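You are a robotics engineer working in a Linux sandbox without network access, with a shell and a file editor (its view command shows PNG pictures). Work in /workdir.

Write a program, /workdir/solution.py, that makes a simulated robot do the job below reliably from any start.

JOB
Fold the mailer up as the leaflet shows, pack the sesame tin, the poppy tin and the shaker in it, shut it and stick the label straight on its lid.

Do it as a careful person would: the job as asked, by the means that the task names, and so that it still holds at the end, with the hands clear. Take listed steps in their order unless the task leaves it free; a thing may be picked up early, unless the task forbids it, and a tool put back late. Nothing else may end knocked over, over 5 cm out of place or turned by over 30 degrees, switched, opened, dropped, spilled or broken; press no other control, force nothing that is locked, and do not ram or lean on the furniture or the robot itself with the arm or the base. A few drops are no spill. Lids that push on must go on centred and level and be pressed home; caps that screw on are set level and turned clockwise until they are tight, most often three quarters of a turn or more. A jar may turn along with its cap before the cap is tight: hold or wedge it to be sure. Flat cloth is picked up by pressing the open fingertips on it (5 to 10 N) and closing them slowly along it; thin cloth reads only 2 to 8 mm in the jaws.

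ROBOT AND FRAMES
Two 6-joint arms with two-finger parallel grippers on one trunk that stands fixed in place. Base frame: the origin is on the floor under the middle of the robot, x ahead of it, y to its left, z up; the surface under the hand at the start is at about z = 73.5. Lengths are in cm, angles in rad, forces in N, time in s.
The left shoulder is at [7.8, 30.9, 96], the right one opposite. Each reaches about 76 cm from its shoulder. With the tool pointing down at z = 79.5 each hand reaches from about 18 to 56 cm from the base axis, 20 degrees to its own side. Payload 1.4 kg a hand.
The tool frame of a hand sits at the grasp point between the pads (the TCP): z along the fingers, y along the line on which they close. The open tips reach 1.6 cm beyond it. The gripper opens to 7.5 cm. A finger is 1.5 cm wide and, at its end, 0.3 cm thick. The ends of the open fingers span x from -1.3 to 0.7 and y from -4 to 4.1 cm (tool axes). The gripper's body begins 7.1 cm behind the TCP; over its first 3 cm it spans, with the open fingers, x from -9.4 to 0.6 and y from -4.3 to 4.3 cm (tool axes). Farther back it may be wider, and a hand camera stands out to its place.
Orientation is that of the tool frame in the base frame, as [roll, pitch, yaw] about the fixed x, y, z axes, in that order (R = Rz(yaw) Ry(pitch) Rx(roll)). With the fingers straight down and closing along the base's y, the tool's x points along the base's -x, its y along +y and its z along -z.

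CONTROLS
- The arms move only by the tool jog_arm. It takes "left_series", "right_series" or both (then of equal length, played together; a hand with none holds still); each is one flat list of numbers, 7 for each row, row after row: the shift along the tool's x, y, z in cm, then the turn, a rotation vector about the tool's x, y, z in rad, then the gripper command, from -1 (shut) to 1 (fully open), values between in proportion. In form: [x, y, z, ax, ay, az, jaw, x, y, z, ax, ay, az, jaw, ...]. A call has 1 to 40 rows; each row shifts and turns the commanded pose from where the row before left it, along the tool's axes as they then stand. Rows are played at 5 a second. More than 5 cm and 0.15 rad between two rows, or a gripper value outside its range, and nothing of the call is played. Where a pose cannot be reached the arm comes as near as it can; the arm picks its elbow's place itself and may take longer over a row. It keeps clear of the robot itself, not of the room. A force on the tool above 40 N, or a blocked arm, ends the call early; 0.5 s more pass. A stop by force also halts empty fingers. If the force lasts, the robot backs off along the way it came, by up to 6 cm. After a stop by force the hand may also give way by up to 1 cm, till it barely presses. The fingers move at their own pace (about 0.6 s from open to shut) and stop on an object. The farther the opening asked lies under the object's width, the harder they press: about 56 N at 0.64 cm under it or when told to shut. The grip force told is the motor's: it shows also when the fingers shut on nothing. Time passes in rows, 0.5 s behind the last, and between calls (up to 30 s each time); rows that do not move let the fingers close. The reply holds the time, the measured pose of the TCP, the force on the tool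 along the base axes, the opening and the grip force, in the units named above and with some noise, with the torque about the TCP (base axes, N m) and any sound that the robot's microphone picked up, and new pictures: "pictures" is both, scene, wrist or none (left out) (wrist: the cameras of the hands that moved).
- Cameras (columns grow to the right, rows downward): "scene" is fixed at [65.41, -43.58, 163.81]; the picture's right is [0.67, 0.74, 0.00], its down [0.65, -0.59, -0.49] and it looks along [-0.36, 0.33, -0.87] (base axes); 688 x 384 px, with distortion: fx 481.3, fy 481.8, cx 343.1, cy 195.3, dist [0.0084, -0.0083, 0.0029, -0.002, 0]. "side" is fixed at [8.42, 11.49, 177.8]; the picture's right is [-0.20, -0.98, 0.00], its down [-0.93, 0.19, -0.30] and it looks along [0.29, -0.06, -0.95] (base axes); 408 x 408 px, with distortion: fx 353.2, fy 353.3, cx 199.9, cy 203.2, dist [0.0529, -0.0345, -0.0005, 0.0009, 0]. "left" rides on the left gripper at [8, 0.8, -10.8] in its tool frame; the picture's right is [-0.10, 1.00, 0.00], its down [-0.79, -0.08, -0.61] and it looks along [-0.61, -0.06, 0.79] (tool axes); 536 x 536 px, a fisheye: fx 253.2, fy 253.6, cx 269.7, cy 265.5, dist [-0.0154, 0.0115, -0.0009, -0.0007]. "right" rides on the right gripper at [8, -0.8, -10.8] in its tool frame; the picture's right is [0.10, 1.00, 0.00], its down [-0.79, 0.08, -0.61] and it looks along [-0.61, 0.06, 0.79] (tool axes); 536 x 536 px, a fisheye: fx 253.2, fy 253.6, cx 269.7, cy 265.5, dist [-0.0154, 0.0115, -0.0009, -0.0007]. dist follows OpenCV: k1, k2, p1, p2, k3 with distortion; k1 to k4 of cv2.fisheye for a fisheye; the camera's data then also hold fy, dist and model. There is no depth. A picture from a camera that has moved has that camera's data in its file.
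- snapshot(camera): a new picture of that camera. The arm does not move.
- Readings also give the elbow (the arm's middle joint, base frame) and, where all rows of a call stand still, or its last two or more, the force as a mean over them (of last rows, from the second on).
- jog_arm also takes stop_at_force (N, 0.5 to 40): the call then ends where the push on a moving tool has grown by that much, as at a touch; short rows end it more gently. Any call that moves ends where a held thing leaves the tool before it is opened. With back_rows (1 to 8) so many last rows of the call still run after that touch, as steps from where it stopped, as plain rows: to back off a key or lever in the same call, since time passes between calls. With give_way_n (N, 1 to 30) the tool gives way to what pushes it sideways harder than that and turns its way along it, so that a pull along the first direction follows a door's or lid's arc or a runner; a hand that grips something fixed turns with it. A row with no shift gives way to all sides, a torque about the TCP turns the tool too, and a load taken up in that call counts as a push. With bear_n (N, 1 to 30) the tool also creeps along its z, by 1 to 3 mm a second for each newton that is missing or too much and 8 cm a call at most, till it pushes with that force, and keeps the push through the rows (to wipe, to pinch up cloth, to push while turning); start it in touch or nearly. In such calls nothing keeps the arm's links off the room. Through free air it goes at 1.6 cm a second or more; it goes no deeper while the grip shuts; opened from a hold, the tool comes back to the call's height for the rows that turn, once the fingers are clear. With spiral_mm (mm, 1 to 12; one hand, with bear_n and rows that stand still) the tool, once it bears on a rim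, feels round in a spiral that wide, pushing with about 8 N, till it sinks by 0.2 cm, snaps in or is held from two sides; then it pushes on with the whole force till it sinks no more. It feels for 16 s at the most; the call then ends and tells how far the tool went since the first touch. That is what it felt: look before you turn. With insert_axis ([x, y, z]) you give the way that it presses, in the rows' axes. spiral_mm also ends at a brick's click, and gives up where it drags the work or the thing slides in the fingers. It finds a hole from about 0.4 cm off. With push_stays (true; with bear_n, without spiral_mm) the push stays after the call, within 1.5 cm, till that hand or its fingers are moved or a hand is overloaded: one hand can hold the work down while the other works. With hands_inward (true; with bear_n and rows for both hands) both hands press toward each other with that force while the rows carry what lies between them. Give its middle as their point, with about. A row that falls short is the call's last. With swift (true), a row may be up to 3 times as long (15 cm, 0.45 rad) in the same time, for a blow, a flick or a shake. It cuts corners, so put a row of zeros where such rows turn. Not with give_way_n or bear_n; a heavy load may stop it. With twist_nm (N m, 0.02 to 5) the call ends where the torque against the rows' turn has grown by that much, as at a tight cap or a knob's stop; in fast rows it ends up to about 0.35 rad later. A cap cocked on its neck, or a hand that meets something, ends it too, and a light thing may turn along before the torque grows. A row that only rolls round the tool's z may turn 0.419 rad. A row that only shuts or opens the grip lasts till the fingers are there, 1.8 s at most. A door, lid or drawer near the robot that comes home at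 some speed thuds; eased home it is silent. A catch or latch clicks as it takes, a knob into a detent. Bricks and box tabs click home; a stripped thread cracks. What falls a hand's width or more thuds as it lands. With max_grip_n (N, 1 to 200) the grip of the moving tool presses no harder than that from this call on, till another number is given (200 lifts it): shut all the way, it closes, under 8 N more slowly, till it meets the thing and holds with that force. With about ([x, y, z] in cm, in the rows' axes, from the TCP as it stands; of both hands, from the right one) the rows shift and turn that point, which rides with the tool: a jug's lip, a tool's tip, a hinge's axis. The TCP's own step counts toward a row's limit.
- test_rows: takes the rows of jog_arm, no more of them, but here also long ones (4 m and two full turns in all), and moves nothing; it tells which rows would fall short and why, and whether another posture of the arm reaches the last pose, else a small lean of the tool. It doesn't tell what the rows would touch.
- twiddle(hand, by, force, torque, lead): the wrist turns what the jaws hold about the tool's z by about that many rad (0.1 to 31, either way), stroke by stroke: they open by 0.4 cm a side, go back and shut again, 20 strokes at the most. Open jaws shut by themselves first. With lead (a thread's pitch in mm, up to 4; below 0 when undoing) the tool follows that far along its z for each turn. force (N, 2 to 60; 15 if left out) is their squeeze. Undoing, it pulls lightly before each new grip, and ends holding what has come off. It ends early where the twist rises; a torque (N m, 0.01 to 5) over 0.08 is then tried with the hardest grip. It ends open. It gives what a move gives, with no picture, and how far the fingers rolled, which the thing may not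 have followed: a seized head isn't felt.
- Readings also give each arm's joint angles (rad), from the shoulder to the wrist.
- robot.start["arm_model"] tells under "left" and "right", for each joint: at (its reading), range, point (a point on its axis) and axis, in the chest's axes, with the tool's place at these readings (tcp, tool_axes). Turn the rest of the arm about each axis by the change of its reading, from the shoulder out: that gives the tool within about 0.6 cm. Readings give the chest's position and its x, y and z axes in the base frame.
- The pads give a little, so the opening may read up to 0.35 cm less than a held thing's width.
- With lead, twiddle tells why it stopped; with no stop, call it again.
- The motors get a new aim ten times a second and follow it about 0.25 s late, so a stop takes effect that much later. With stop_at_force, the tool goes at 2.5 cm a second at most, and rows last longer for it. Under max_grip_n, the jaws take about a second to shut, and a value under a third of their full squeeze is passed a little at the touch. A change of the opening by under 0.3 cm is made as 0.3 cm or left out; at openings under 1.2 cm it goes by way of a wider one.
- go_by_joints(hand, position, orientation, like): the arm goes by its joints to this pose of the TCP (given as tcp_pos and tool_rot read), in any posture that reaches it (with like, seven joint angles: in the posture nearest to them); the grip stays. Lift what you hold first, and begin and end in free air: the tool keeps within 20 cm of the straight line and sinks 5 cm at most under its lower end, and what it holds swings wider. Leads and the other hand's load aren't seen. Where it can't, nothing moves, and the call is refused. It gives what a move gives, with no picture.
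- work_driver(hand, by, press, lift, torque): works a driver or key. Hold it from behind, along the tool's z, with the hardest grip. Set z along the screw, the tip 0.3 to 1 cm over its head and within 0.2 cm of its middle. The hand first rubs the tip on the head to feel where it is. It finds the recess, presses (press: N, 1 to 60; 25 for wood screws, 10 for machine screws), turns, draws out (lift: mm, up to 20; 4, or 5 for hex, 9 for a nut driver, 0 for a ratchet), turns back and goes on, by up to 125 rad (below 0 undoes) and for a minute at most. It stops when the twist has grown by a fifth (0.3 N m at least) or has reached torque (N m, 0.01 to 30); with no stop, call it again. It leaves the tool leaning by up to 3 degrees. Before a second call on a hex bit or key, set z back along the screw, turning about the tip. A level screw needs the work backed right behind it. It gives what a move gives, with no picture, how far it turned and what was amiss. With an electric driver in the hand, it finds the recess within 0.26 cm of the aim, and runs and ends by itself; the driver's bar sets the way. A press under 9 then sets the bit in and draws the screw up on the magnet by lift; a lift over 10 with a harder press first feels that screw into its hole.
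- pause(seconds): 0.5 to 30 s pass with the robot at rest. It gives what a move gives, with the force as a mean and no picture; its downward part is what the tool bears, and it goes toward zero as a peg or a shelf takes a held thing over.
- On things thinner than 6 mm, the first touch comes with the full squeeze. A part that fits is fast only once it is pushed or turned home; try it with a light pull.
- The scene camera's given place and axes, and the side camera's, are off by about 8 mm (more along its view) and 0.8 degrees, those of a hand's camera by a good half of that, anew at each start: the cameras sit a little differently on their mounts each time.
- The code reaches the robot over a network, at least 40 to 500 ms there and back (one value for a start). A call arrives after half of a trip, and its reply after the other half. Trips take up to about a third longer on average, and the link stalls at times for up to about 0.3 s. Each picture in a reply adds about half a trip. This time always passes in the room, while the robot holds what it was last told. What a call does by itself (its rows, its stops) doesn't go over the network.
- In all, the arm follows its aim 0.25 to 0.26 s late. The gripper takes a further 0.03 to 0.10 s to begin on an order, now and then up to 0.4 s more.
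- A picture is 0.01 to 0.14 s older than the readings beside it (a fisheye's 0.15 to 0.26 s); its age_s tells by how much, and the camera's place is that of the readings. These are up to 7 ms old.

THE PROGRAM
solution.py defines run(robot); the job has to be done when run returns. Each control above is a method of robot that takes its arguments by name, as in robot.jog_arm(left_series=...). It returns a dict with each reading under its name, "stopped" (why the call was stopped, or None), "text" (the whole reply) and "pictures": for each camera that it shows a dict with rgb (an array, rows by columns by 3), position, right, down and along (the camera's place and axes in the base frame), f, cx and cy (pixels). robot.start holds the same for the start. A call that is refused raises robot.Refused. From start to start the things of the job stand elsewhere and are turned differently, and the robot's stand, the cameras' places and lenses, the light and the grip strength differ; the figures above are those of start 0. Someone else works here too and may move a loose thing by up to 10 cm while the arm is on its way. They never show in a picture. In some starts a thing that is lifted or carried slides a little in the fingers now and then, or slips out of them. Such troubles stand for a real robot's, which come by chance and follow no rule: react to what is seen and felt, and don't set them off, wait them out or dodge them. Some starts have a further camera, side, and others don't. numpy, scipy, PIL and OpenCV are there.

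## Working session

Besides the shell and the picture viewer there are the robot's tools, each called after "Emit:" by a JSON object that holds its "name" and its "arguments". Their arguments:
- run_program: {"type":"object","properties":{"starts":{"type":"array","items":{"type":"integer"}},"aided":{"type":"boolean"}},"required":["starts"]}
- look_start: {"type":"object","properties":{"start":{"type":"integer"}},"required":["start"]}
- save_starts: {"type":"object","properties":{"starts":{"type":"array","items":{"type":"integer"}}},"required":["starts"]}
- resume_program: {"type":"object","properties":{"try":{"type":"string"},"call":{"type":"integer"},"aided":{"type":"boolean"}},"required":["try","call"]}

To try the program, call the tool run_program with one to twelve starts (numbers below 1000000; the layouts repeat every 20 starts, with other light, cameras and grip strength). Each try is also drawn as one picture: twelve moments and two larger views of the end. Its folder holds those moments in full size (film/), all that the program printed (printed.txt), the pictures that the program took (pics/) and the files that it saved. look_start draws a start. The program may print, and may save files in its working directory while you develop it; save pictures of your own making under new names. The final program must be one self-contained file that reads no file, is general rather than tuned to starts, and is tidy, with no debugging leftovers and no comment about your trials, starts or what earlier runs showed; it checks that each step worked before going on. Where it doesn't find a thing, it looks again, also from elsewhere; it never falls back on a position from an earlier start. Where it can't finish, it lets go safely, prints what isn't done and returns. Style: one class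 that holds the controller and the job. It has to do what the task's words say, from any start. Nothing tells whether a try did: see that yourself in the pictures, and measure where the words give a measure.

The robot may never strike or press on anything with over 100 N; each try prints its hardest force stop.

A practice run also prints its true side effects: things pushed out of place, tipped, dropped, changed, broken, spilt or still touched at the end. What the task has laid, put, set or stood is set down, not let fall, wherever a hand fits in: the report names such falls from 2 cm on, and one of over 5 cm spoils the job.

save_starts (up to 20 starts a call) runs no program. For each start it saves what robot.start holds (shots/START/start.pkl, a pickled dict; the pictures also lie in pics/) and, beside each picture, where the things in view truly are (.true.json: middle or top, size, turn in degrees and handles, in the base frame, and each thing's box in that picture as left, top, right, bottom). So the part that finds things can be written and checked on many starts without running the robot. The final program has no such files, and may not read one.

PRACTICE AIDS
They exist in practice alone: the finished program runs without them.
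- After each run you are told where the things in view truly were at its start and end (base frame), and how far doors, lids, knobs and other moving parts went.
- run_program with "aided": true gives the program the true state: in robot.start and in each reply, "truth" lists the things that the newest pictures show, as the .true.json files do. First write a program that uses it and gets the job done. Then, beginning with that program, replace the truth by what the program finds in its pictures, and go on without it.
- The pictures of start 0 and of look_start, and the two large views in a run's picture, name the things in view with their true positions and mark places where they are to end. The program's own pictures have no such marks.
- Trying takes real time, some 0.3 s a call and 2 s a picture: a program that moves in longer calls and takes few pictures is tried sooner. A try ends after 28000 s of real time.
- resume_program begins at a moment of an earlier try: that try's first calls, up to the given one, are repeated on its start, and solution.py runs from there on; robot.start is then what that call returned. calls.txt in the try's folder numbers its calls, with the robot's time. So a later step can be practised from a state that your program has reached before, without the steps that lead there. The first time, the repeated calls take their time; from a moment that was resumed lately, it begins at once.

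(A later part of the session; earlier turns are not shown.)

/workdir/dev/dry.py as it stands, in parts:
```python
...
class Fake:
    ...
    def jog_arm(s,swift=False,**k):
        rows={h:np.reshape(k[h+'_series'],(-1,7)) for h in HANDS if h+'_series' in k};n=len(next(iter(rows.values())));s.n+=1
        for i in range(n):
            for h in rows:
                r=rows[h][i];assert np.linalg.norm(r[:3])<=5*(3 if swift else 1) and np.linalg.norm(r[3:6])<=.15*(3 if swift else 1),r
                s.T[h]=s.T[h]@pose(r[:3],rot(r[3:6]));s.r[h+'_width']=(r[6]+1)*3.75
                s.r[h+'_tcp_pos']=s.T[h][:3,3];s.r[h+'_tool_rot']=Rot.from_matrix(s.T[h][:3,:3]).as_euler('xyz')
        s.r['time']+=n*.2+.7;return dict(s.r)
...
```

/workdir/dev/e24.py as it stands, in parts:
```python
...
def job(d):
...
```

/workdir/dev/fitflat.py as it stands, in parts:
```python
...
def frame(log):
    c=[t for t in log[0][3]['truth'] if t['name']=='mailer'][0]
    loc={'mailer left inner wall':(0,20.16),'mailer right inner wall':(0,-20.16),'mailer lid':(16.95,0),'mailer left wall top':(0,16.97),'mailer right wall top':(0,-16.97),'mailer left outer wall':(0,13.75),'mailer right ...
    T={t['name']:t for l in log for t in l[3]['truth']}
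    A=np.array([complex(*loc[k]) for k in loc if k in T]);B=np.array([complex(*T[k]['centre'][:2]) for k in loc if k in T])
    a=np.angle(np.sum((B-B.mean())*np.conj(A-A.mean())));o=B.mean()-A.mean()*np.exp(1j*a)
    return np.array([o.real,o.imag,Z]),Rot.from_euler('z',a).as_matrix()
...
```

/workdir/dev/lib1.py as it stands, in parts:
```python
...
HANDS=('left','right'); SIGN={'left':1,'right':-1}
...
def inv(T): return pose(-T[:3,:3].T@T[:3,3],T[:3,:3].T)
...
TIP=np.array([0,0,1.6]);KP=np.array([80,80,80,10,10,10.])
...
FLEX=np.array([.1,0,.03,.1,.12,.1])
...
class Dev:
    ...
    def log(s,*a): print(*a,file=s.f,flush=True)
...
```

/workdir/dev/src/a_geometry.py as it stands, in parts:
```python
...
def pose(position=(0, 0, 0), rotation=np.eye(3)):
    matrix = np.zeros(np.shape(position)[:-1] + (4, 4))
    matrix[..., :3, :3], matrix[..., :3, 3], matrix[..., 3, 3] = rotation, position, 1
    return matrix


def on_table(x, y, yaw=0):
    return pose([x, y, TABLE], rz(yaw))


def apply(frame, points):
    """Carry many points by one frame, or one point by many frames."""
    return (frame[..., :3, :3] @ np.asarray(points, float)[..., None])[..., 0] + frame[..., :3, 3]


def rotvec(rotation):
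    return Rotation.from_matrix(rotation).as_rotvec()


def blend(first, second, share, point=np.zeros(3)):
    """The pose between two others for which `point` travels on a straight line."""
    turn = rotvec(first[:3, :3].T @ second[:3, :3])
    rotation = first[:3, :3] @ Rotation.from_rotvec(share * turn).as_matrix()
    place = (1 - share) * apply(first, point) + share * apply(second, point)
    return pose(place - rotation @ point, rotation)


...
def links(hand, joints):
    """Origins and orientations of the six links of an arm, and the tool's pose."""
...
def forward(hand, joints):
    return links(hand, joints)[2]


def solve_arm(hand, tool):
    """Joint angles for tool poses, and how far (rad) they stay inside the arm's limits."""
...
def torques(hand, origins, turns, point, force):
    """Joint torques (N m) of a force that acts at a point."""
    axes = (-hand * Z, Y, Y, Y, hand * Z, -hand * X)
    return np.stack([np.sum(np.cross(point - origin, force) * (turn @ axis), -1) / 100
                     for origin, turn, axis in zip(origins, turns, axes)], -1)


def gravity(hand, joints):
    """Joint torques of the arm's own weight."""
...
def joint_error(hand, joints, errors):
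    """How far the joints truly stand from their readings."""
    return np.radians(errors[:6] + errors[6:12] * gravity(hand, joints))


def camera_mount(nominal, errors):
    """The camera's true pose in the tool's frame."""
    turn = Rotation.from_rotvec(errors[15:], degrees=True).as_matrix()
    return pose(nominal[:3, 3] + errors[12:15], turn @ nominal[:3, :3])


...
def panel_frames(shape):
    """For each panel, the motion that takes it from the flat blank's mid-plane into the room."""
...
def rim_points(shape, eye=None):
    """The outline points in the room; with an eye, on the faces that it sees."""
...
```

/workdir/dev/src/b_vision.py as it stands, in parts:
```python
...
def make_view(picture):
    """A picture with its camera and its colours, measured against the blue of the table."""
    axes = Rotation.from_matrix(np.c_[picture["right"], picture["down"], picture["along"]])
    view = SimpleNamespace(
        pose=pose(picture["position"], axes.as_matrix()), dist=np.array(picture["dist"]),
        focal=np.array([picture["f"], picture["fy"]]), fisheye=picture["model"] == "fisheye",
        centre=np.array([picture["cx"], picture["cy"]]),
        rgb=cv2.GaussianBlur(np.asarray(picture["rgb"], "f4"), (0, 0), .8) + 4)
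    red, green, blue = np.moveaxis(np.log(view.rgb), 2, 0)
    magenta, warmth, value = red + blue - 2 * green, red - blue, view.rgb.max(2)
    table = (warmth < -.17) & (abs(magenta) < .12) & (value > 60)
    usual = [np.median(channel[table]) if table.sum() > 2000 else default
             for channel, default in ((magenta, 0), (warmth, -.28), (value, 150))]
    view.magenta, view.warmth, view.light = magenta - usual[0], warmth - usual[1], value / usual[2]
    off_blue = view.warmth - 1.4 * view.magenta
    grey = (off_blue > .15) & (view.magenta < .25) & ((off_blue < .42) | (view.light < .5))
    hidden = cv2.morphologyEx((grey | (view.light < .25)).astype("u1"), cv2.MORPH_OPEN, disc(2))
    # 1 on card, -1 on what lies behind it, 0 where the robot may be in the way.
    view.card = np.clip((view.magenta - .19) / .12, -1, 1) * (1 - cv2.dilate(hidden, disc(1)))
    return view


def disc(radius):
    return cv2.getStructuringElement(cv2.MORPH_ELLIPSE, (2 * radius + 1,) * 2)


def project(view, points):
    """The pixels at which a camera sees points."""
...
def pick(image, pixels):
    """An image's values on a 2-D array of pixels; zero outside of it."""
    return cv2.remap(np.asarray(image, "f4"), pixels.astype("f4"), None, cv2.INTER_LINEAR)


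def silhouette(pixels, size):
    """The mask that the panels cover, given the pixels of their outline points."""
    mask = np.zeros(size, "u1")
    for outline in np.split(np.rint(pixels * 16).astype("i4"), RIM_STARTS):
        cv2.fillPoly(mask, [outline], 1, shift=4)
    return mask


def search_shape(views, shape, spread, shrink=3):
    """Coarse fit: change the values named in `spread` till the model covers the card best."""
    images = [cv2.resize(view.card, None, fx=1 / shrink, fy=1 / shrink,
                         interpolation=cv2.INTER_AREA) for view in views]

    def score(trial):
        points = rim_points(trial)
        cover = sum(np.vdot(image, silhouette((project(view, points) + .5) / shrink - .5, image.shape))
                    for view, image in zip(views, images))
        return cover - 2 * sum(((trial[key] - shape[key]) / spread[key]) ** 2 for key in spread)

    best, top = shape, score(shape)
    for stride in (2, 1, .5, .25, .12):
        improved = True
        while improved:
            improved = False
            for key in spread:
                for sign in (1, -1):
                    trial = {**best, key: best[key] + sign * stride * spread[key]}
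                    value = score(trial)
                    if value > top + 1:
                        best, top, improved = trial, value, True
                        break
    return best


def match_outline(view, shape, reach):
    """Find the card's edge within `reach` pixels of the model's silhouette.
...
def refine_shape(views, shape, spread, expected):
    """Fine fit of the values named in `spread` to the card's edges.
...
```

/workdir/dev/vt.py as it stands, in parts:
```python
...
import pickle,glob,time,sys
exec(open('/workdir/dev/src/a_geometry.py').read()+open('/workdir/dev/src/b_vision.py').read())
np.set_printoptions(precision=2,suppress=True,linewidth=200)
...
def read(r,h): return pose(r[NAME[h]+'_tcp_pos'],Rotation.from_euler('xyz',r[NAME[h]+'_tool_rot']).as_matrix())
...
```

View /workdir/dev/v.png

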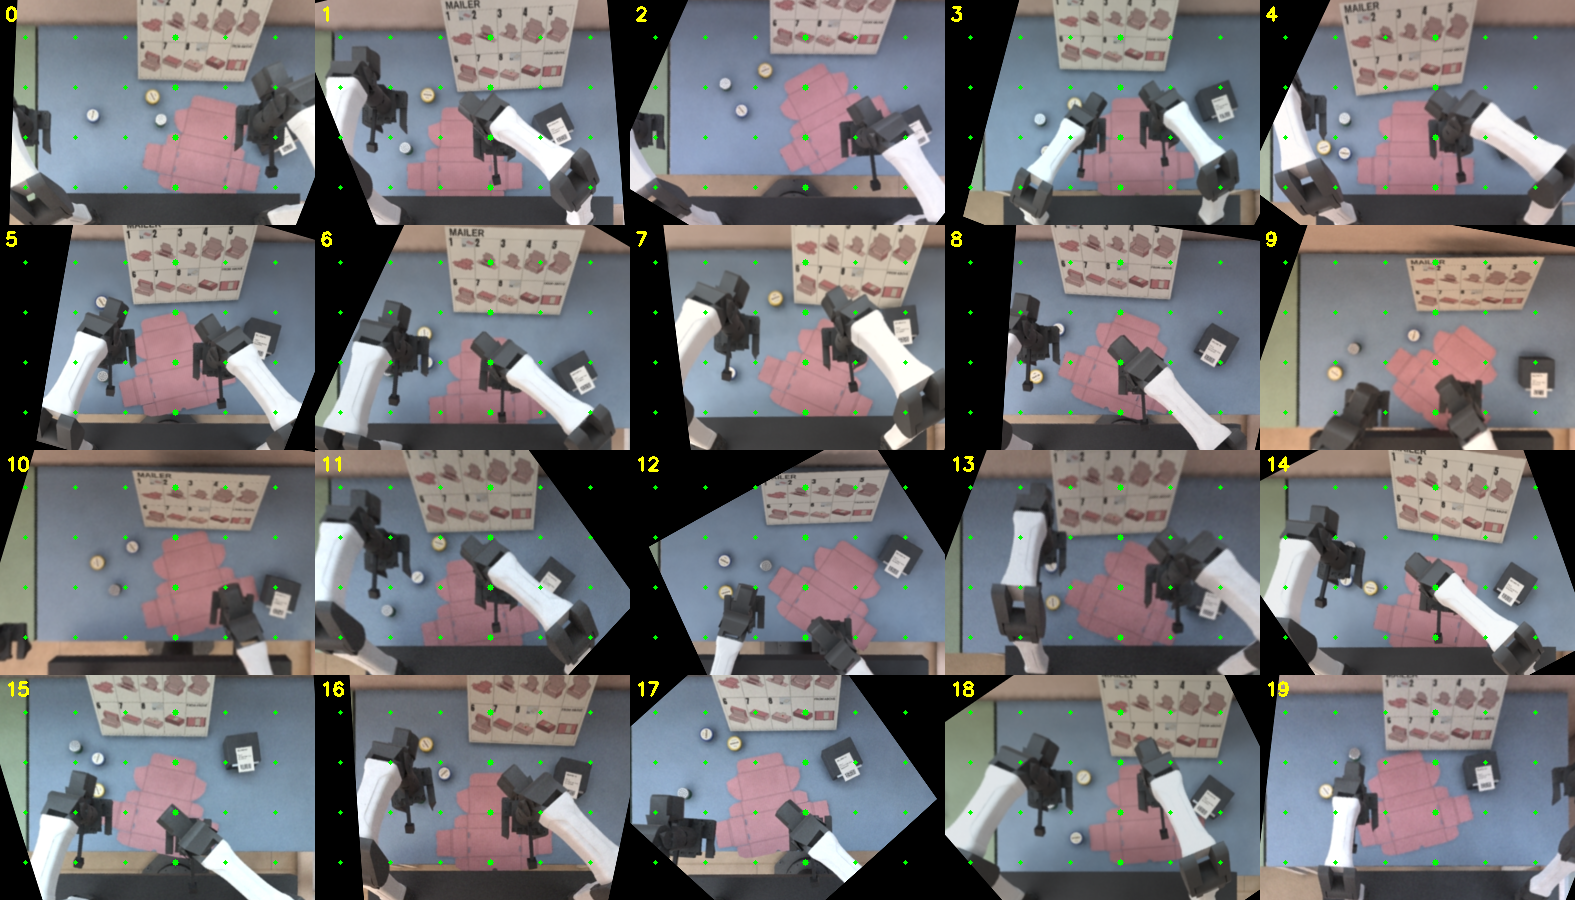

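```bash
cd /workdir/dev/src
cat > c_finders.py <<'E'
# ---------------------------------------------------------------- the other things

# Diameter, height, place across the box (v) and a test for the colour that marks it.
GOODS = {
    "sesame tin": (5.4, 2.4, -5.7, lambda view: (view.magenta < -.2) & (view.warmth > .65)),
    "poppy tin": (5.4, 2.4, .4, lambda view: (view.warmth < -.22) & (view.light > .25)),
    "shaker": (4.4, 3.4, 6., lambda view: (view.magenta < -.45) & (view.warmth < .2)),
}
LABEL = np.array([4.5, 3.])                 # half length and half width
LABEL_V = -2.3                              # where the leaflet shows it on the lid
FEEDER = np.array([[-2.1, -6, -1], [9.7, 6, 7.5]])      # corners, from below the label's middle
LEAFLET_HALF, LEAFLET_LEAN = 21, 30
WORK_AREA = (10, 88, -58, 66)


def plane(area, height, step):
    """A grid of points over (x from, x to, y from, y to), at a height above the table."""
    x, y = np.arange(area[0], area[1], step), np.arange(area[2], area[3], step)
    return np.stack(np.broadcast_arrays(x[:, None], y[None], TABLE + height), -1)


def around(place, reach):
    return place[0] - reach, place[0] + reach, place[1] - reach, place[1] + reach


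def find_container(view, name, area, step=.2):
    """The round top of a tin or the shaker, as (how well it shows from 0 to 1, x, y)."""
    diameter, height, _, marked = GOODS[name]
    grid = plane(area, height, step)
    pixels = project(view, grid)
    near = disc(int((diameter / 2 + 1) / step)) * step ** 2
    coloured = cv2.filter2D(pick(marked(view), pixels), -1, near) > .6
    along_x, along_y = np.gradient(np.log(pick(view.rgb, pixels) + 10), step, axis=(0, 1))
    edges = np.sum((along_x + 1j * along_y) ** 2, 2)
    edges /= abs(edges) + .1
    span = np.arange(-int(3.2 / step), int(3.2 / step) + 1) * step
    offset = span[:, None] + 1j * span[None]
    ring = np.exp(-((abs(offset) - diameter / 2 + .15) / .25) ** 2 + 2j * np.angle(offset))
    ring /= abs(ring).sum()
    score = coloured * sum(cv2.filter2D(part(edges), -1, part(ring)) for part in (np.real, np.imag))
    best = np.unravel_index(score.argmax(), score.shape)
    return score[best], *grid[best][:2]


def find_label(view, area, height, step=.1):
    """The label lying level at a height, as (misfit in cm, x, y, heading), or None."""
    grid = plane(area, height, step)
    white = (view.light > 1) & (view.warmth > .14) & (abs(view.magenta) < .15)
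    mask = (pick(white, project(view, grid)) > .5).astype("u1")
    mask = cv2.morphologyEx(mask, cv2.MORPH_CLOSE, disc(4))
    found = []
    for contour in cv2.findContours(mask, cv2.RETR_EXTERNAL, cv2.CHAIN_APPROX_NONE)[0]:
        if 38 < cv2.contourArea(contour) * step ** 2 < 75:
            rim = grid[contour[:, 0, 1], contour[:, 0, 0], :2]

            def misfit(guess):
                local = (rim - guess[:2]) @ rz(guess[2])[:2, :2]
                return (abs(local) - LABEL).max(1) - .3 * np.tanh(guess[3])

            for heading in (-60, 0, 60):
                fit = least_squares(misfit, [*rim.mean(0), heading, 0], loss="cauchy", f_scale=.15)
                found.append((np.percentile(abs(fit.fun), 75), *fit.x[:2], (fit.x[2] + 90) % 180 - 90))
    return min(found) if found and min(found)[0] < .2 else None


def map_table(views, step=.5):
    """A function that tells for points whether bare table (or flat card) was seen there."""
    grid = plane(WORK_AREA, 0, step)
    votes = sum(pick((abs(view.warmth - 1.4 * view.magenta) < .14) & (view.light > .5),
                     project(view, grid)) for view in views)
    return lambda points: pick(votes > 1.5, (points[..., 1::-1] - grid[0, 0, 1::-1]) / step)


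def find_leaflet(bare):
    """The frame at the middle of the leaflet's foot: where bare table ends over its width."""
    foot = np.linspace(-LEAFLET_HALF, LEAFLET_HALF, 43)[:, None] * Y
    beside = np.array([[u, v * (LEAFLET_HALF + 1), 0] for u in range(1, 8) for v in (-1, 1)])
    frames = np.array([on_table(x, y, yaw) for x in np.arange(50, 80, .7)
                       for y in range(-30, 31, 2) for yaw in range(-14, 15, 2)])

    def share(points):
        return bare(apply(frames[:, None], points)).mean(1)

    return frames[np.argmax(share(foot - .7 * X) - share(foot + .7 * X) + .5 * share(beside))]


def calibrate(shots, shape):
    """Fit both arms' errors and the blank's place to wrist pictures of the flat blank.

    A shot holds the hand, its joints, the camera's nominal mount, the view, and outline points
    of the blank with the pixels where they show. Gives errors, place and each shot's misfit.
    """
    def unpack(values):
        return ({hand: ERROR_MEAN + ERROR_SPREAD * part
                 for hand, part in zip(HANDS, np.split(values[3:], 2))}, on_table(*values[:3]))

    def misfits(values):
        errors, blank = unpack(values)
        for shot in shots:
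            error = errors[shot.hand]
            bent = shot.joints + np.radians(error[:6] + error[6:12] * shot.load)
            shot.view.pose = forward(shot.hand, bent) @ camera_mount(shot.mount, error)
        return np.array([(project(shot.view, apply(blank, shot.points)) - shot.pixels).ravel()
                         for shot in shots])

    values = np.r_[[shape[key] for key in PLACE], np.zeros(2 * len(ERROR_MEAN))]
    weights = np.ones((len(shots), 1))
    for _ in range(3):
        values = least_squares(lambda trial: np.r_[(.5 * weights * misfits(trial)).ravel(), trial[3:]],
                               values, method="lm", xtol=1e-4).x
        misfit = misfits(values).std(1)
        weights = 1 / (1 + (misfit[:, None] / (3 * np.median(misfit))) ** 2)
    return unpack(values)[0], values[:3], misfit


def box_distance(points, corners):
    """Signed distance of points from a box that is given by two corners."""
    beyond = np.maximum(corners[0] - points, points - corners[1])
    return np.linalg.norm(np.maximum(beyond, 0), axis=-1) + np.minimum(beyond.max(-1), 0)


TRUNK = (np.array([[-20, -60, 79], [16.2, 60, 86.5]]), np.array([[-20, -8, 0], [13.1, 8, 200]]))


def arm_balls(hand, joints, widths):
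    """Centres and radii of balls that cover a gripper and its wrist in a series of postures."""
    at, turns, tool = links(hand, joints)
    balls = [(at[4] + 4 * turns[3][..., 2], 4), (at[3], 4), (apply(tool, [8.3, .8 * hand, -12.4]), 2.4)]
    for side in (-1, 1):
        jaw = tool[..., :3, 1] * side * widths[..., None] / 2
        for x, y, z, radius in ((0, .15, 1.3, .4), (-1.2, .4, -.8, 1.2), (-4, .8, -2.6, 1),
                                (-8, .8, -3.8, .8), (0, 1, -4.5, 1)):
            balls.append((apply(tool, [x, side * y, z]) + jaw, radius))
        balls += [(apply(tool, [x, side * 2.8, -8.5]), 1.8) for x in (-1, -8)]
    centres, radii = zip(*balls)
    return np.stack(centres, -2), np.array(radii)


E
cat > d_control.py <<'E'
def finger(width, side=1):
    """The tip of one finger in the tool's frame, with the jaws open by `width`."""
    return np.array([0, side * width / 2, TIP[2]])


def hinge(point, rotation):
    """The motion that turns about a point."""
    return pose(point - rotation @ point, rotation)


class MailerJob:
    """Controller and job. Steps are written for the left side; `self.side` mirrors them."""

    def __init__(self, robot):
        self.robot = robot
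        self.reply = robot.start
        self.errors = dict.fromkeys(HANDS, ERROR_MEAN)
        self.command = {hand: self.reading(hand) for hand in HANDS}
        self.lag = dict.fromkeys(HANDS, np.zeros(6))
        self.goal, self.moves = {}, []
        self.rest_goals()
        self.side, self.frame = 1, on_table(0, 0)
        self.rehearsal = None
        self.attempt = 0
        self.shape = dict(FLAT)
        self.scene_pose = None
        self.views = {}
        self.goods, self.label, self.leaflet, self.bare = {}, None, None, None

    # ------------------------------------------------------------ readings

    def reading(self, hand):
        rotation = Rotation.from_euler("xyz", self.reply[NAME[hand] + "_tool_rot"])
        return pose(self.reply[NAME[hand] + "_tcp_pos"], rotation.as_matrix())

    def true_pose(self, hand):
        """Where a tool truly is: its reading, with the arm's errors and its give under load."""
        joints = solve_arm(hand, self.reading(hand))[0]
        strain = solve_arm(hand, self.command[hand])[0] - joints - SAG
        give = FLEX * (strain - np.clip(strain, -STICTION, STICTION))
        return forward(hand, joints + joint_error(hand, joints, self.errors[hand]) - give)

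    def opening(self, hand):
        return self.reply[NAME[hand * self.side] + "_width"]

    def angle(self, panel):
        return self.shape[panel if panel in self.shape else (panel, self.side)]

    def require(self, condition, trouble):
        if not condition and self.rehearsal is None:
            raise RuntimeError(trouble)

    # ------------------------------------------------------------ moving

    def rest_goals(self):
        """Drop all queued moves and take the hands' present poses as their goals."""
        for hand in HANDS:
            width = self.reply[NAME[hand] + "_width"]
            if self.reply[NAME[hand] + "_grasp_force"] > 3:
                width = max(0, width - 1.5)
            self.goal[hand] = SimpleNamespace(tool=self.true_pose(hand), width=width,
                                              force=np.zeros(3), contact=TIP, speed=3)
        self.reached, self.moves = dict(self.goal), []

    def to(self, hand, point=None, rotation=None, width=None, force=(0, 0, 0), contact=None,
           speed=3, together=False):
        """Queue a move that brings the tool's `contact` point to `point`, pushing with `force`.

        What is left out stays as it was, but for the force. The speed is in cm per row.
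        """
        hand *= self.side
        last, mirror = self.goal[hand], np.diag([1., self.side, 1])
        axes = self.frame[:3, :3] @ mirror
        contact = last.contact if contact is None else mirror @ contact
        rotation = last.tool[:3, :3] if rotation is None else axes @ rotation @ mirror
        point = apply(last.tool, contact) if point is None else axes @ point + self.frame[:3, 3]
        self.goal[hand] = SimpleNamespace(
            tool=pose(point - rotation @ contact, rotation), force=axes @ force, contact=contact,
            width=last.width if width is None else width, speed=speed)
        if not together:
            self.moves.append({})
        self.moves[-1][hand] = self.goal[hand]

    def both(self, *arguments, **options):
        """Queue a move of the left hand and its mirror image for the right one."""
        for together in (False, True):
            self.to(LEFT, *arguments, together=together, **options)
            self.side = -self.side

    def wait(self, rows):
        self.moves += [{} for _ in range(rows)]

    def jaws(self, hand, width):
        self.wait(1)
        self.to(hand, width=width)
        self.wait(3)

    def take_rows(self, stride=1):
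        """Cut the queued moves into rows, each with a goal for every hand that takes part."""
        hands = {hand for move in self.moves for hand in move} or HANDS
        now, rows = {hand: self.reached[hand] for hand in hands}, []
        for move in self.moves:
            count = 1
            for hand, end in move.items():
                start = now[hand]
                path = apply(end.tool, end.contact) - apply(start.tool, end.contact)
                turn = rotvec(start.tool[:3, :3].T @ end.tool[:3, :3])
                count = max(count, np.linalg.norm(path) / end.speed, np.linalg.norm(turn) / .12,
                            np.linalg.norm(end.force - start.force) / 7,
                            abs(end.width - start.width) / 2.5)
            for share in np.linspace(0, 1, int(np.ceil(count / stride - 1e-6)) + 1)[1:]:
                rows.append({**now, **{hand: SimpleNamespace(
                    tool=blend(now[hand].tool, end.tool, share, end.contact), contact=end.contact,
                    width=now[hand].width * (1 - share) + end.width * share,
                    force=now[hand].force * (1 - share) + end.force * share)
                    for hand, end in move.items()}})
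            now.update(move)
        self.moves = []
        return rows

    def joint_commands(self, hand, goals, shift=np.eye(4)):
        """True joint angles for goals, and what the soft, offset joints must be told for them."""
        tools = shift @ np.array([goal.tool for goal in goals])
        joints, room = solve_arm(hand, tools)
        points = apply(tools, [goal.contact for goal in goals])
        load = torques(hand, *links(hand, joints)[:2], points,
                       np.array([goal.force for goal in goals]) @ shift[:3, :3].T)
        offset = load / STIFFNESS * (1 + FLEX) + SAG - joint_error(hand, joints, self.errors[hand])
        return joints, joints + offset, room

    def encode(self, hand, goals):
        """The rows of jog_arm for a hand's goals."""
        joints, commands, _ = self.joint_commands(hand, [self.reached[hand]] + goals)
        series = []
        for goal, step, command in zip(goals, np.diff(joints, axis=0), commands[1:]):
            self.lag[hand] = np.clip(self.lag[hand] + 1.5 * step, -STICTION, STICTION)
            command = np.clip(command + .7 * self.lag[hand], JOINT_RANGE[0] + .02, JOINT_RANGE[1] - .02)
            target = forward(hand, command)
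            change = np.linalg.solve(self.command[hand], target)
            series.append([*change[:3, 3], *rotvec(change[:3, :3]), min(1, goal.width / 3.75 - 1)])
            self.command[hand], self.reached[hand] = target, goal
        return np.round(series, 5)

    def send(self, series, **options):
        swift = any(np.linalg.norm(rows[:, :3], axis=1).max() > 4.99
                    or np.linalg.norm(rows[:, 3:6], axis=1).max() > .149 for rows in series.values())
        self.reply = self.robot.jog_arm(
            **{NAME[hand] + "_series": rows.ravel().tolist() for hand, rows in series.items()},
            **options, **({"swift": True} if swift else {}))

    def play(self, pictures="none", **options):
        """Carry out the queued moves."""
        if self.rehearsal is not None:
            self.rehearsal.rows += self.take_rows(stride=4)
            self.rehearsal.card.append(rim_points(self.shape)[::3])
            self.reached = dict(self.goal)
            return
        rows = self.take_rows()
        while rows:
            batch = rows[:40]
            self.send({hand: self.encode(hand, [row[hand] for row in batch]) for hand in batch[0]},
                      pictures=pictures if len(rows) <= 40 else "none", **options)
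            text, done = self.reply["text"], len(batch)
            if "left the tool" in text:
                # Card that yields in the jaws is reported like this; the move goes on.
                done = max(1, min(len(rows), int(re.search(r"in row (\d+)", text)[1])) - 1)
                self.command = {hand: self.reading(hand) for hand in HANDS}
                rows = [{**self.goal, **row} for row in rows]
            elif self.reply["stopped"] or "out of reach" in text:
                trouble = self.reply["stopped"] or "a pose was out of reach"
                self.regain_command()
                raise RuntimeError(trouble)
            rows = rows[done:]

    def regain_command(self):
        """Learn the commanded poses anew: a stop sets them to the measured ones."""
        for hand in HANDS * 3:
            if not self.reply["stopped"]:
                jaw = min(1, self.reached[hand].width / 3.75 - 1)
                rows = np.array([[0, 0, step, 0, 0, 0, jaw] for step in (-.5, -.5, -.5, .5, .5, .5)])
                self.send({hand: rows}, stop_at_force=.5)
        self.command = {hand: self.reading(hand) for hand in HANDS}
        self.rest_goals()

    def let_go(self):
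        """Stop pushing, open the jaws and draw both hands back along their fingers and up."""
        self.rest_goals()
        side, frame, self.side, self.frame = self.side, self.frame, 1, np.eye(4)
        for hand in HANDS:
            self.to(hand, width=min(7.5, self.opening(hand) + 2), together=hand == RIGHT)
        self.wait(3)
        for hand in HANDS:
            point = apply(self.goal[hand].tool, -4 * Z)
            self.to(hand, [max(point[0], 27), point[1], min(point[2], TABLE + 24)])
        self.play(max_grip_n=200)
        self.side, self.frame = side, frame

    # ------------------------------------------------------------ looking

    def photograph(self):
        """Finish the queued moves and take pictures with both hands and the scene camera."""
        self.moves.append(dict(self.goal))
        self.wait(2)
        self.play(pictures="both")
        if self.rehearsal is not None:
            return
        self.views = {}
        for name, picture in self.reply["pictures"].items():
            if name in NAME.values():
                hand = LEFT if name == "left" else RIGHT
                view = self.views[hand] = make_view(picture)
                view.mount = np.linalg.solve(self.reading(hand), view.pose)
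                view.pose = self.true_pose(hand) @ camera_mount(view.mount, self.errors[hand])
            elif name == "scene":
                view = self.views[name] = make_view(picture)
                view.pose = view.pose if self.scene_pose is None else self.scene_pose

    def place(self):
        return np.array([self.shape[key] for key in PLACE])

    def set_place(self, place):
        self.shape = {**self.shape, **dict(zip(PLACE, place))}
        self.frame = on_table(*place)

    def stand_back(self, height=14):
        """Queue the move to where both hands see the whole mailer."""
        x, y, _ = self.place()
        self.frame = on_table(np.clip(x - 3, 33, 42), np.clip(y, -6, 16))
        self.both([0, 20, height], aim(0, np.interp(x, [30, 42], [-3, 20])), 7, contact=TIP)
        self.set_place(self.place())

    def search_blank(self, views):
        """The flat blank's shape, with no idea of its place beforehand."""
        spread = dict(x=4, y=4, yaw=12)
        fits = []
        for y in (-12, 0, 12):
            for yaw in (-35, 0, 35):
                guess = search_shape(views, {**FLAT, "x": 32, "y": y, "yaw": yaw}, spread)
                fits.append((coverage(views, guess), guess))
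        return max(fits, key=lambda fit: fit[0])[1]

    def fit_loosely(self, view, shape):
        """Fit the flat blank in all six degrees of freedom, for a camera that isn't calibrated."""
        guess = search_shape([view], shape, dict(x=1.5, y=1.5, yaw=5))
        fit = refine_shape([view], guess, dict(x=3, y=3, yaw=8, z=1, roll=2, tilt=2), shape)
        return fit.shape if fit.points > 60 and fit.share > .75 else None

    def survey(self):
        """Look at the table from many poses; calibrate the arms on the blank; find all things."""
        self.set_place((32, 0, 0))
        self.stand_back(17)
        self.photograph()
        shape = self.search_blank([self.views[hand] for hand in HANDS])
        self.frame = on_table(np.clip(shape["x"], 32, 37), np.clip(shape["y"], -4, 4))
        shots, views = [], []
        for point, heading, pitch, lean in (
                ((0, 13, 12), 0, -22, 0), ((3, 13, 13), 0, 5, -35), ((9, 15, 14), 0, 32, 0),
                ((9, 14, 13), 80, -30, 0), ((14, 25, 14), 0, 12, 0), ((3, 24, 15), -20, 0, 15),
                ((6, 13, 13), -90, 0, 0), ((3, 13, 12), -90, 32, 0), ((1, 20, 15), 0, 0, 0)):
            self.both(point, aim(heading, pitch, lean), 7)
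            self.photograph()
            for hand in HANDS:
                view = self.views[hand]
                views.append(view)
                seen = self.fit_loosely(view, shape)
                joints = solve_arm(hand, self.reading(hand))[0]
                view.hand, view.joints = hand, joints
                if seen:
                    index = match_outline(view, seen, 3)[0]
                    index = index[np.linspace(0, len(index) - 1, 16).astype(int)]
                    shots.append(SimpleNamespace(
                        hand=hand, joints=joints, load=gravity(hand, joints), mount=view.mount,
                        view=view, points=RIM[index] + CARD * Z,
                        pixels=project(view, rim_points(seen, view.pose[:3, 3])[index])))
        self.require(all(sum(shot.hand == hand for shot in shots) >= 5 for hand in HANDS),
                     "the blank wasn't seen well enough")
        errors, place, misfit = calibrate(shots, shape)
        self.require(np.percentile(misfit, 80) < 2.5, "the pictures of the blank disagree")
        self.errors = errors
        self.set_place(place)
        self.rest_goals()
        for view in views:
            error = errors[view.hand]
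            bent = view.joints + joint_error(view.hand, view.joints, error)
            view.pose = forward(view.hand, bent) @ camera_mount(view.mount, error)
        scene = self.views["scene"]
        seen = self.fit_loosely(scene, self.shape)
        if seen:
            self.scene_pose = panel_frames(self.shape)[0] @ np.linalg.solve(panel_frames(seen)[0], scene.pose)
        self.bare = map_table(views)
        self.leaflet = find_leaflet(self.bare)
        self.find_goods([view for view in views if view.hand == LEFT], GOODS)
        self.find_feeder([view for view in views if view.hand == RIGHT])
        self.require(len(self.goods) == len(GOODS) and self.label is not None, "not all things were found")

    def find_goods(self, views, names):
        """Update the places of containers on the table; give the names of those that were seen."""
        seen = []
        for name in names:
            score, x, y = max(find_container(view, name, (16, 82, -30, 64)) for view in views)
            if score > .5:
                self.goods[name] = np.array([x, y])
                seen.append(name)
        return seen

    def find_feeder(self, views):
        """Update the place of the label on its feeder; tell whether it was seen."""
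        found = [find_label(view, (16, 76, -58, 10), FEEDER[1, 2]) for view in views]
        found = [label for label in found if label]
        if found:
            self.label = np.array(min(found)[1:])
        return bool(found)

    def measure(self, spread, guesses=({},)):
        """Fit the mailer's place and the creases named in `spread` to the newest pictures."""
        views = [view for name, view in self.views.items() if name in HANDS or self.scene_pose is not None]
        spread = {"x": 2.5, "y": 2.5, "yaw": 8, **spread}
        fits = []
        for guess in guesses:
            expected = {**self.shape, **guess}
            for start in (expected, search_shape(views, expected, spread)):
                fit = refine_shape(views, start, spread, expected)
                fits.append((coverage(views, fit.shape) - 30 * len(fits), fit))
        return max(fits, key=lambda fit: fit[0])[1]

    def confirm(self, follow=False):
        """Check that the mailer lies where it was; with `follow`, take up its small shifts."""
        self.photograph()
        if self.rehearsal is None:
            fit = self.measure({})
            place = np.array([fit.shape[key] for key in PLACE])
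            moved = np.linalg.norm((place - self.place()) * [1, 1, .15])
            if fit.points > 60 and fit.share > .6:
                if follow or moved > 1.5:
                    self.set_place(place)
                self.require(moved < (3 if follow else 1.5), "the mailer has moved")

    def look(self, changed=None, loose=()):
        """Stand back and measure the mailer. `changed` holds crease angles that are hoped for."""
        changed = changed or {}
        spread = {**dict.fromkeys(loose, 6), **dict.fromkeys(changed, 15)}
        halfway = {key: (self.shape[key] + angle) / 2 for key, angle in changed.items()}
        guesses = [changed, halfway, {}] if changed else [{}]
        for height in (14, 18, 16):
            self.stand_back(height)
            self.photograph()
            fit = self.measure(spread, guesses)
            if fit.points > 80 and fit.share > .7:
                self.shape = fit.shape
                self.set_place(self.place())
                self.find_goods([self.views[LEFT]], list(self.goods))
                return
            x, y, yaw = self.place()
            guesses = [{**guess, "x": x + dx, "y": y + dy, "yaw": yaw + turn} for guess in guesses[:3]
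                       for dx, dy, turn in ((0, 0, 0), (0, 0, 30), (0, 0, -30), (7, 0, 0), (-7, 0, 0))]
        raise RuntimeError("the mailer wasn't recognised")

    # ------------------------------------------------------------ planning

    def rehearse(self, action, *arguments):
        """Go through an action in thought; give the hands' goals and the card's outlines."""
        saved = dict(self.goal), dict(self.reached), self.moves, dict(self.shape), self.frame, self.side
        script = self.rehearsal = SimpleNamespace(rows=[], card=[], frame=self.frame)
        self.moves = []
        self.stand_back()
        self.reached, self.moves, self.frame = dict(self.goal), [], script.frame
        action(*arguments)
        self.play()
        self.goal, self.reached, self.moves, self.shape, self.frame, self.side = saved
        self.rehearsal = None
        return script

    def margins(self, script, shift=np.eye(4)):
        """What a rehearsed action, shifted, has to spare (cm) toward each limit; and its sweep."""
        balls = [(apply(shift, np.concatenate(script.card)), 0.)]
        spare = []
        for hand in HANDS:
            goals = [row[hand] for row in script.rows if hand in row]
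            if goals:
                joints, commands, room = self.joint_commands(hand, goals, shift)
                widths = np.array([goal.width for goal in goals])
                balls.append(arm_balls(hand, joints, widths))
                centres, radii = arm_balls(hand, commands, widths)
                room = np.minimum(room, solve_arm(hand, forward(hand, commands))[1])
                spare += [15 * room.min(), min((box_distance(centres, box) - radii).min() for box in TRUNK)]
        to_feeder = np.linalg.inv(on_table(*self.label))
        to_board = np.linalg.inv(self.leaflet @ pose(rotation=ry(LEAFLET_LEAN)))
        board = np.array([[0, -LEAFLET_HALF, -20], [30, LEAFLET_HALF, 30]])
        for centres, radii in balls:
            spare += [(box_distance(apply(to_feeder, centres), FEEDER) - radii).min() - .5,
                      (box_distance(apply(to_board, centres), board) - radii).min() + .5]
        low = np.concatenate([centres[centres[..., 2] - radii < TABLE + 4.5] for centres, radii in balls])
        return np.array(spare), low[:, :2]

    def crowding(self, script, shift=np.eye(4)):
        """Zero if a rehearsed action has 2 cm to spare everywhere, else the more the tighter it is."""
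        return np.sum(np.maximum(2 - self.margins(script, shift)[0], 0) ** 2)

    def best_place(self, script, usual):
        """The place near the usual one where the mailer leaves most room for an action."""
        def cost(place):
            shift = on_table(*place) @ np.linalg.inv(script.frame)
            edge = apply(on_table(*place), [[[-DEPTH - 1, v, 0] for v in (-WIDTH, WIDTH)]])
            return (self.crowding(script, shift) + .004 * np.sum(((place - usual) * [1, .7, .4]) ** 2)
                    + 2 * (1 - self.bare(edge).max()))

        best = np.array(usual, float)
        lowest = cost(best)
        steps = [sign * np.array(step) for sign in (1, -1)
                 for step in ((1, 0, 0), (0, 1, 0), (0, 0, 3), (0, 1, 3), (0, 1, -3), (1, 1, 0), (1, -1, 0))]
        for stride in (4, 2, 1, .5):
            while True:
                value, index = min((cost(best + stride * step), index) for index, step in enumerate(steps))
                if value > lowest - .01:
                    break
                best, lowest = best + stride * steps[index], value
        return self.place() if cost(self.place()) < lowest + 1 else best

E
python3 - <<'E'
import re
p='b_vision.py';s=open(p).read()
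s=s.replace('''def search_shape(views, shape, spread, shrink=3):
    """Coarse fit: change the values named in `spread` till the model covers the card best."""
    images = [cv2.resize(view.card, None, fx=1 / shrink, fy=1 / shrink,
                         interpolation=cv2.INTER_AREA) for view in views]

    def score(trial):
        points = rim_points(trial)
        cover = sum(np.vdot(image, silhouette((project(view, points) + .5) / shrink - .5, image.shape))
                    for view, image in zip(views, images))
        return cover - 2 * sum(((trial[key] - shape[key]) / spread[key]) ** 2 for key in spread)
''','''def coverage(views, shape):
    """How many coarse pixels of card a shape covers, less those of background."""
    points = rim_points(shape)
    return sum(np.vdot(view.coarse, silhouette((project(view, points) - 1) / 3, view.coarse.shape))
               for view in views)


def search_shape(views, shape, spread):
    """Coarse fit: change the values named in `spread` till the model covers the card best."""
    def score(trial):
        return coverage(views, trial) - 2 * sum(((trial[key] - shape[key]) / spread[key]) ** 2
                                                for key in spread)
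''').replace('''disc(1)))
    return view''','''disc(1)))
    view.coarse = cv2.blur(view.card, (3, 3))[1::3, 1::3].copy()
    return view''')
open(p,'w').write(s)
E
```

```text
(no output)
```

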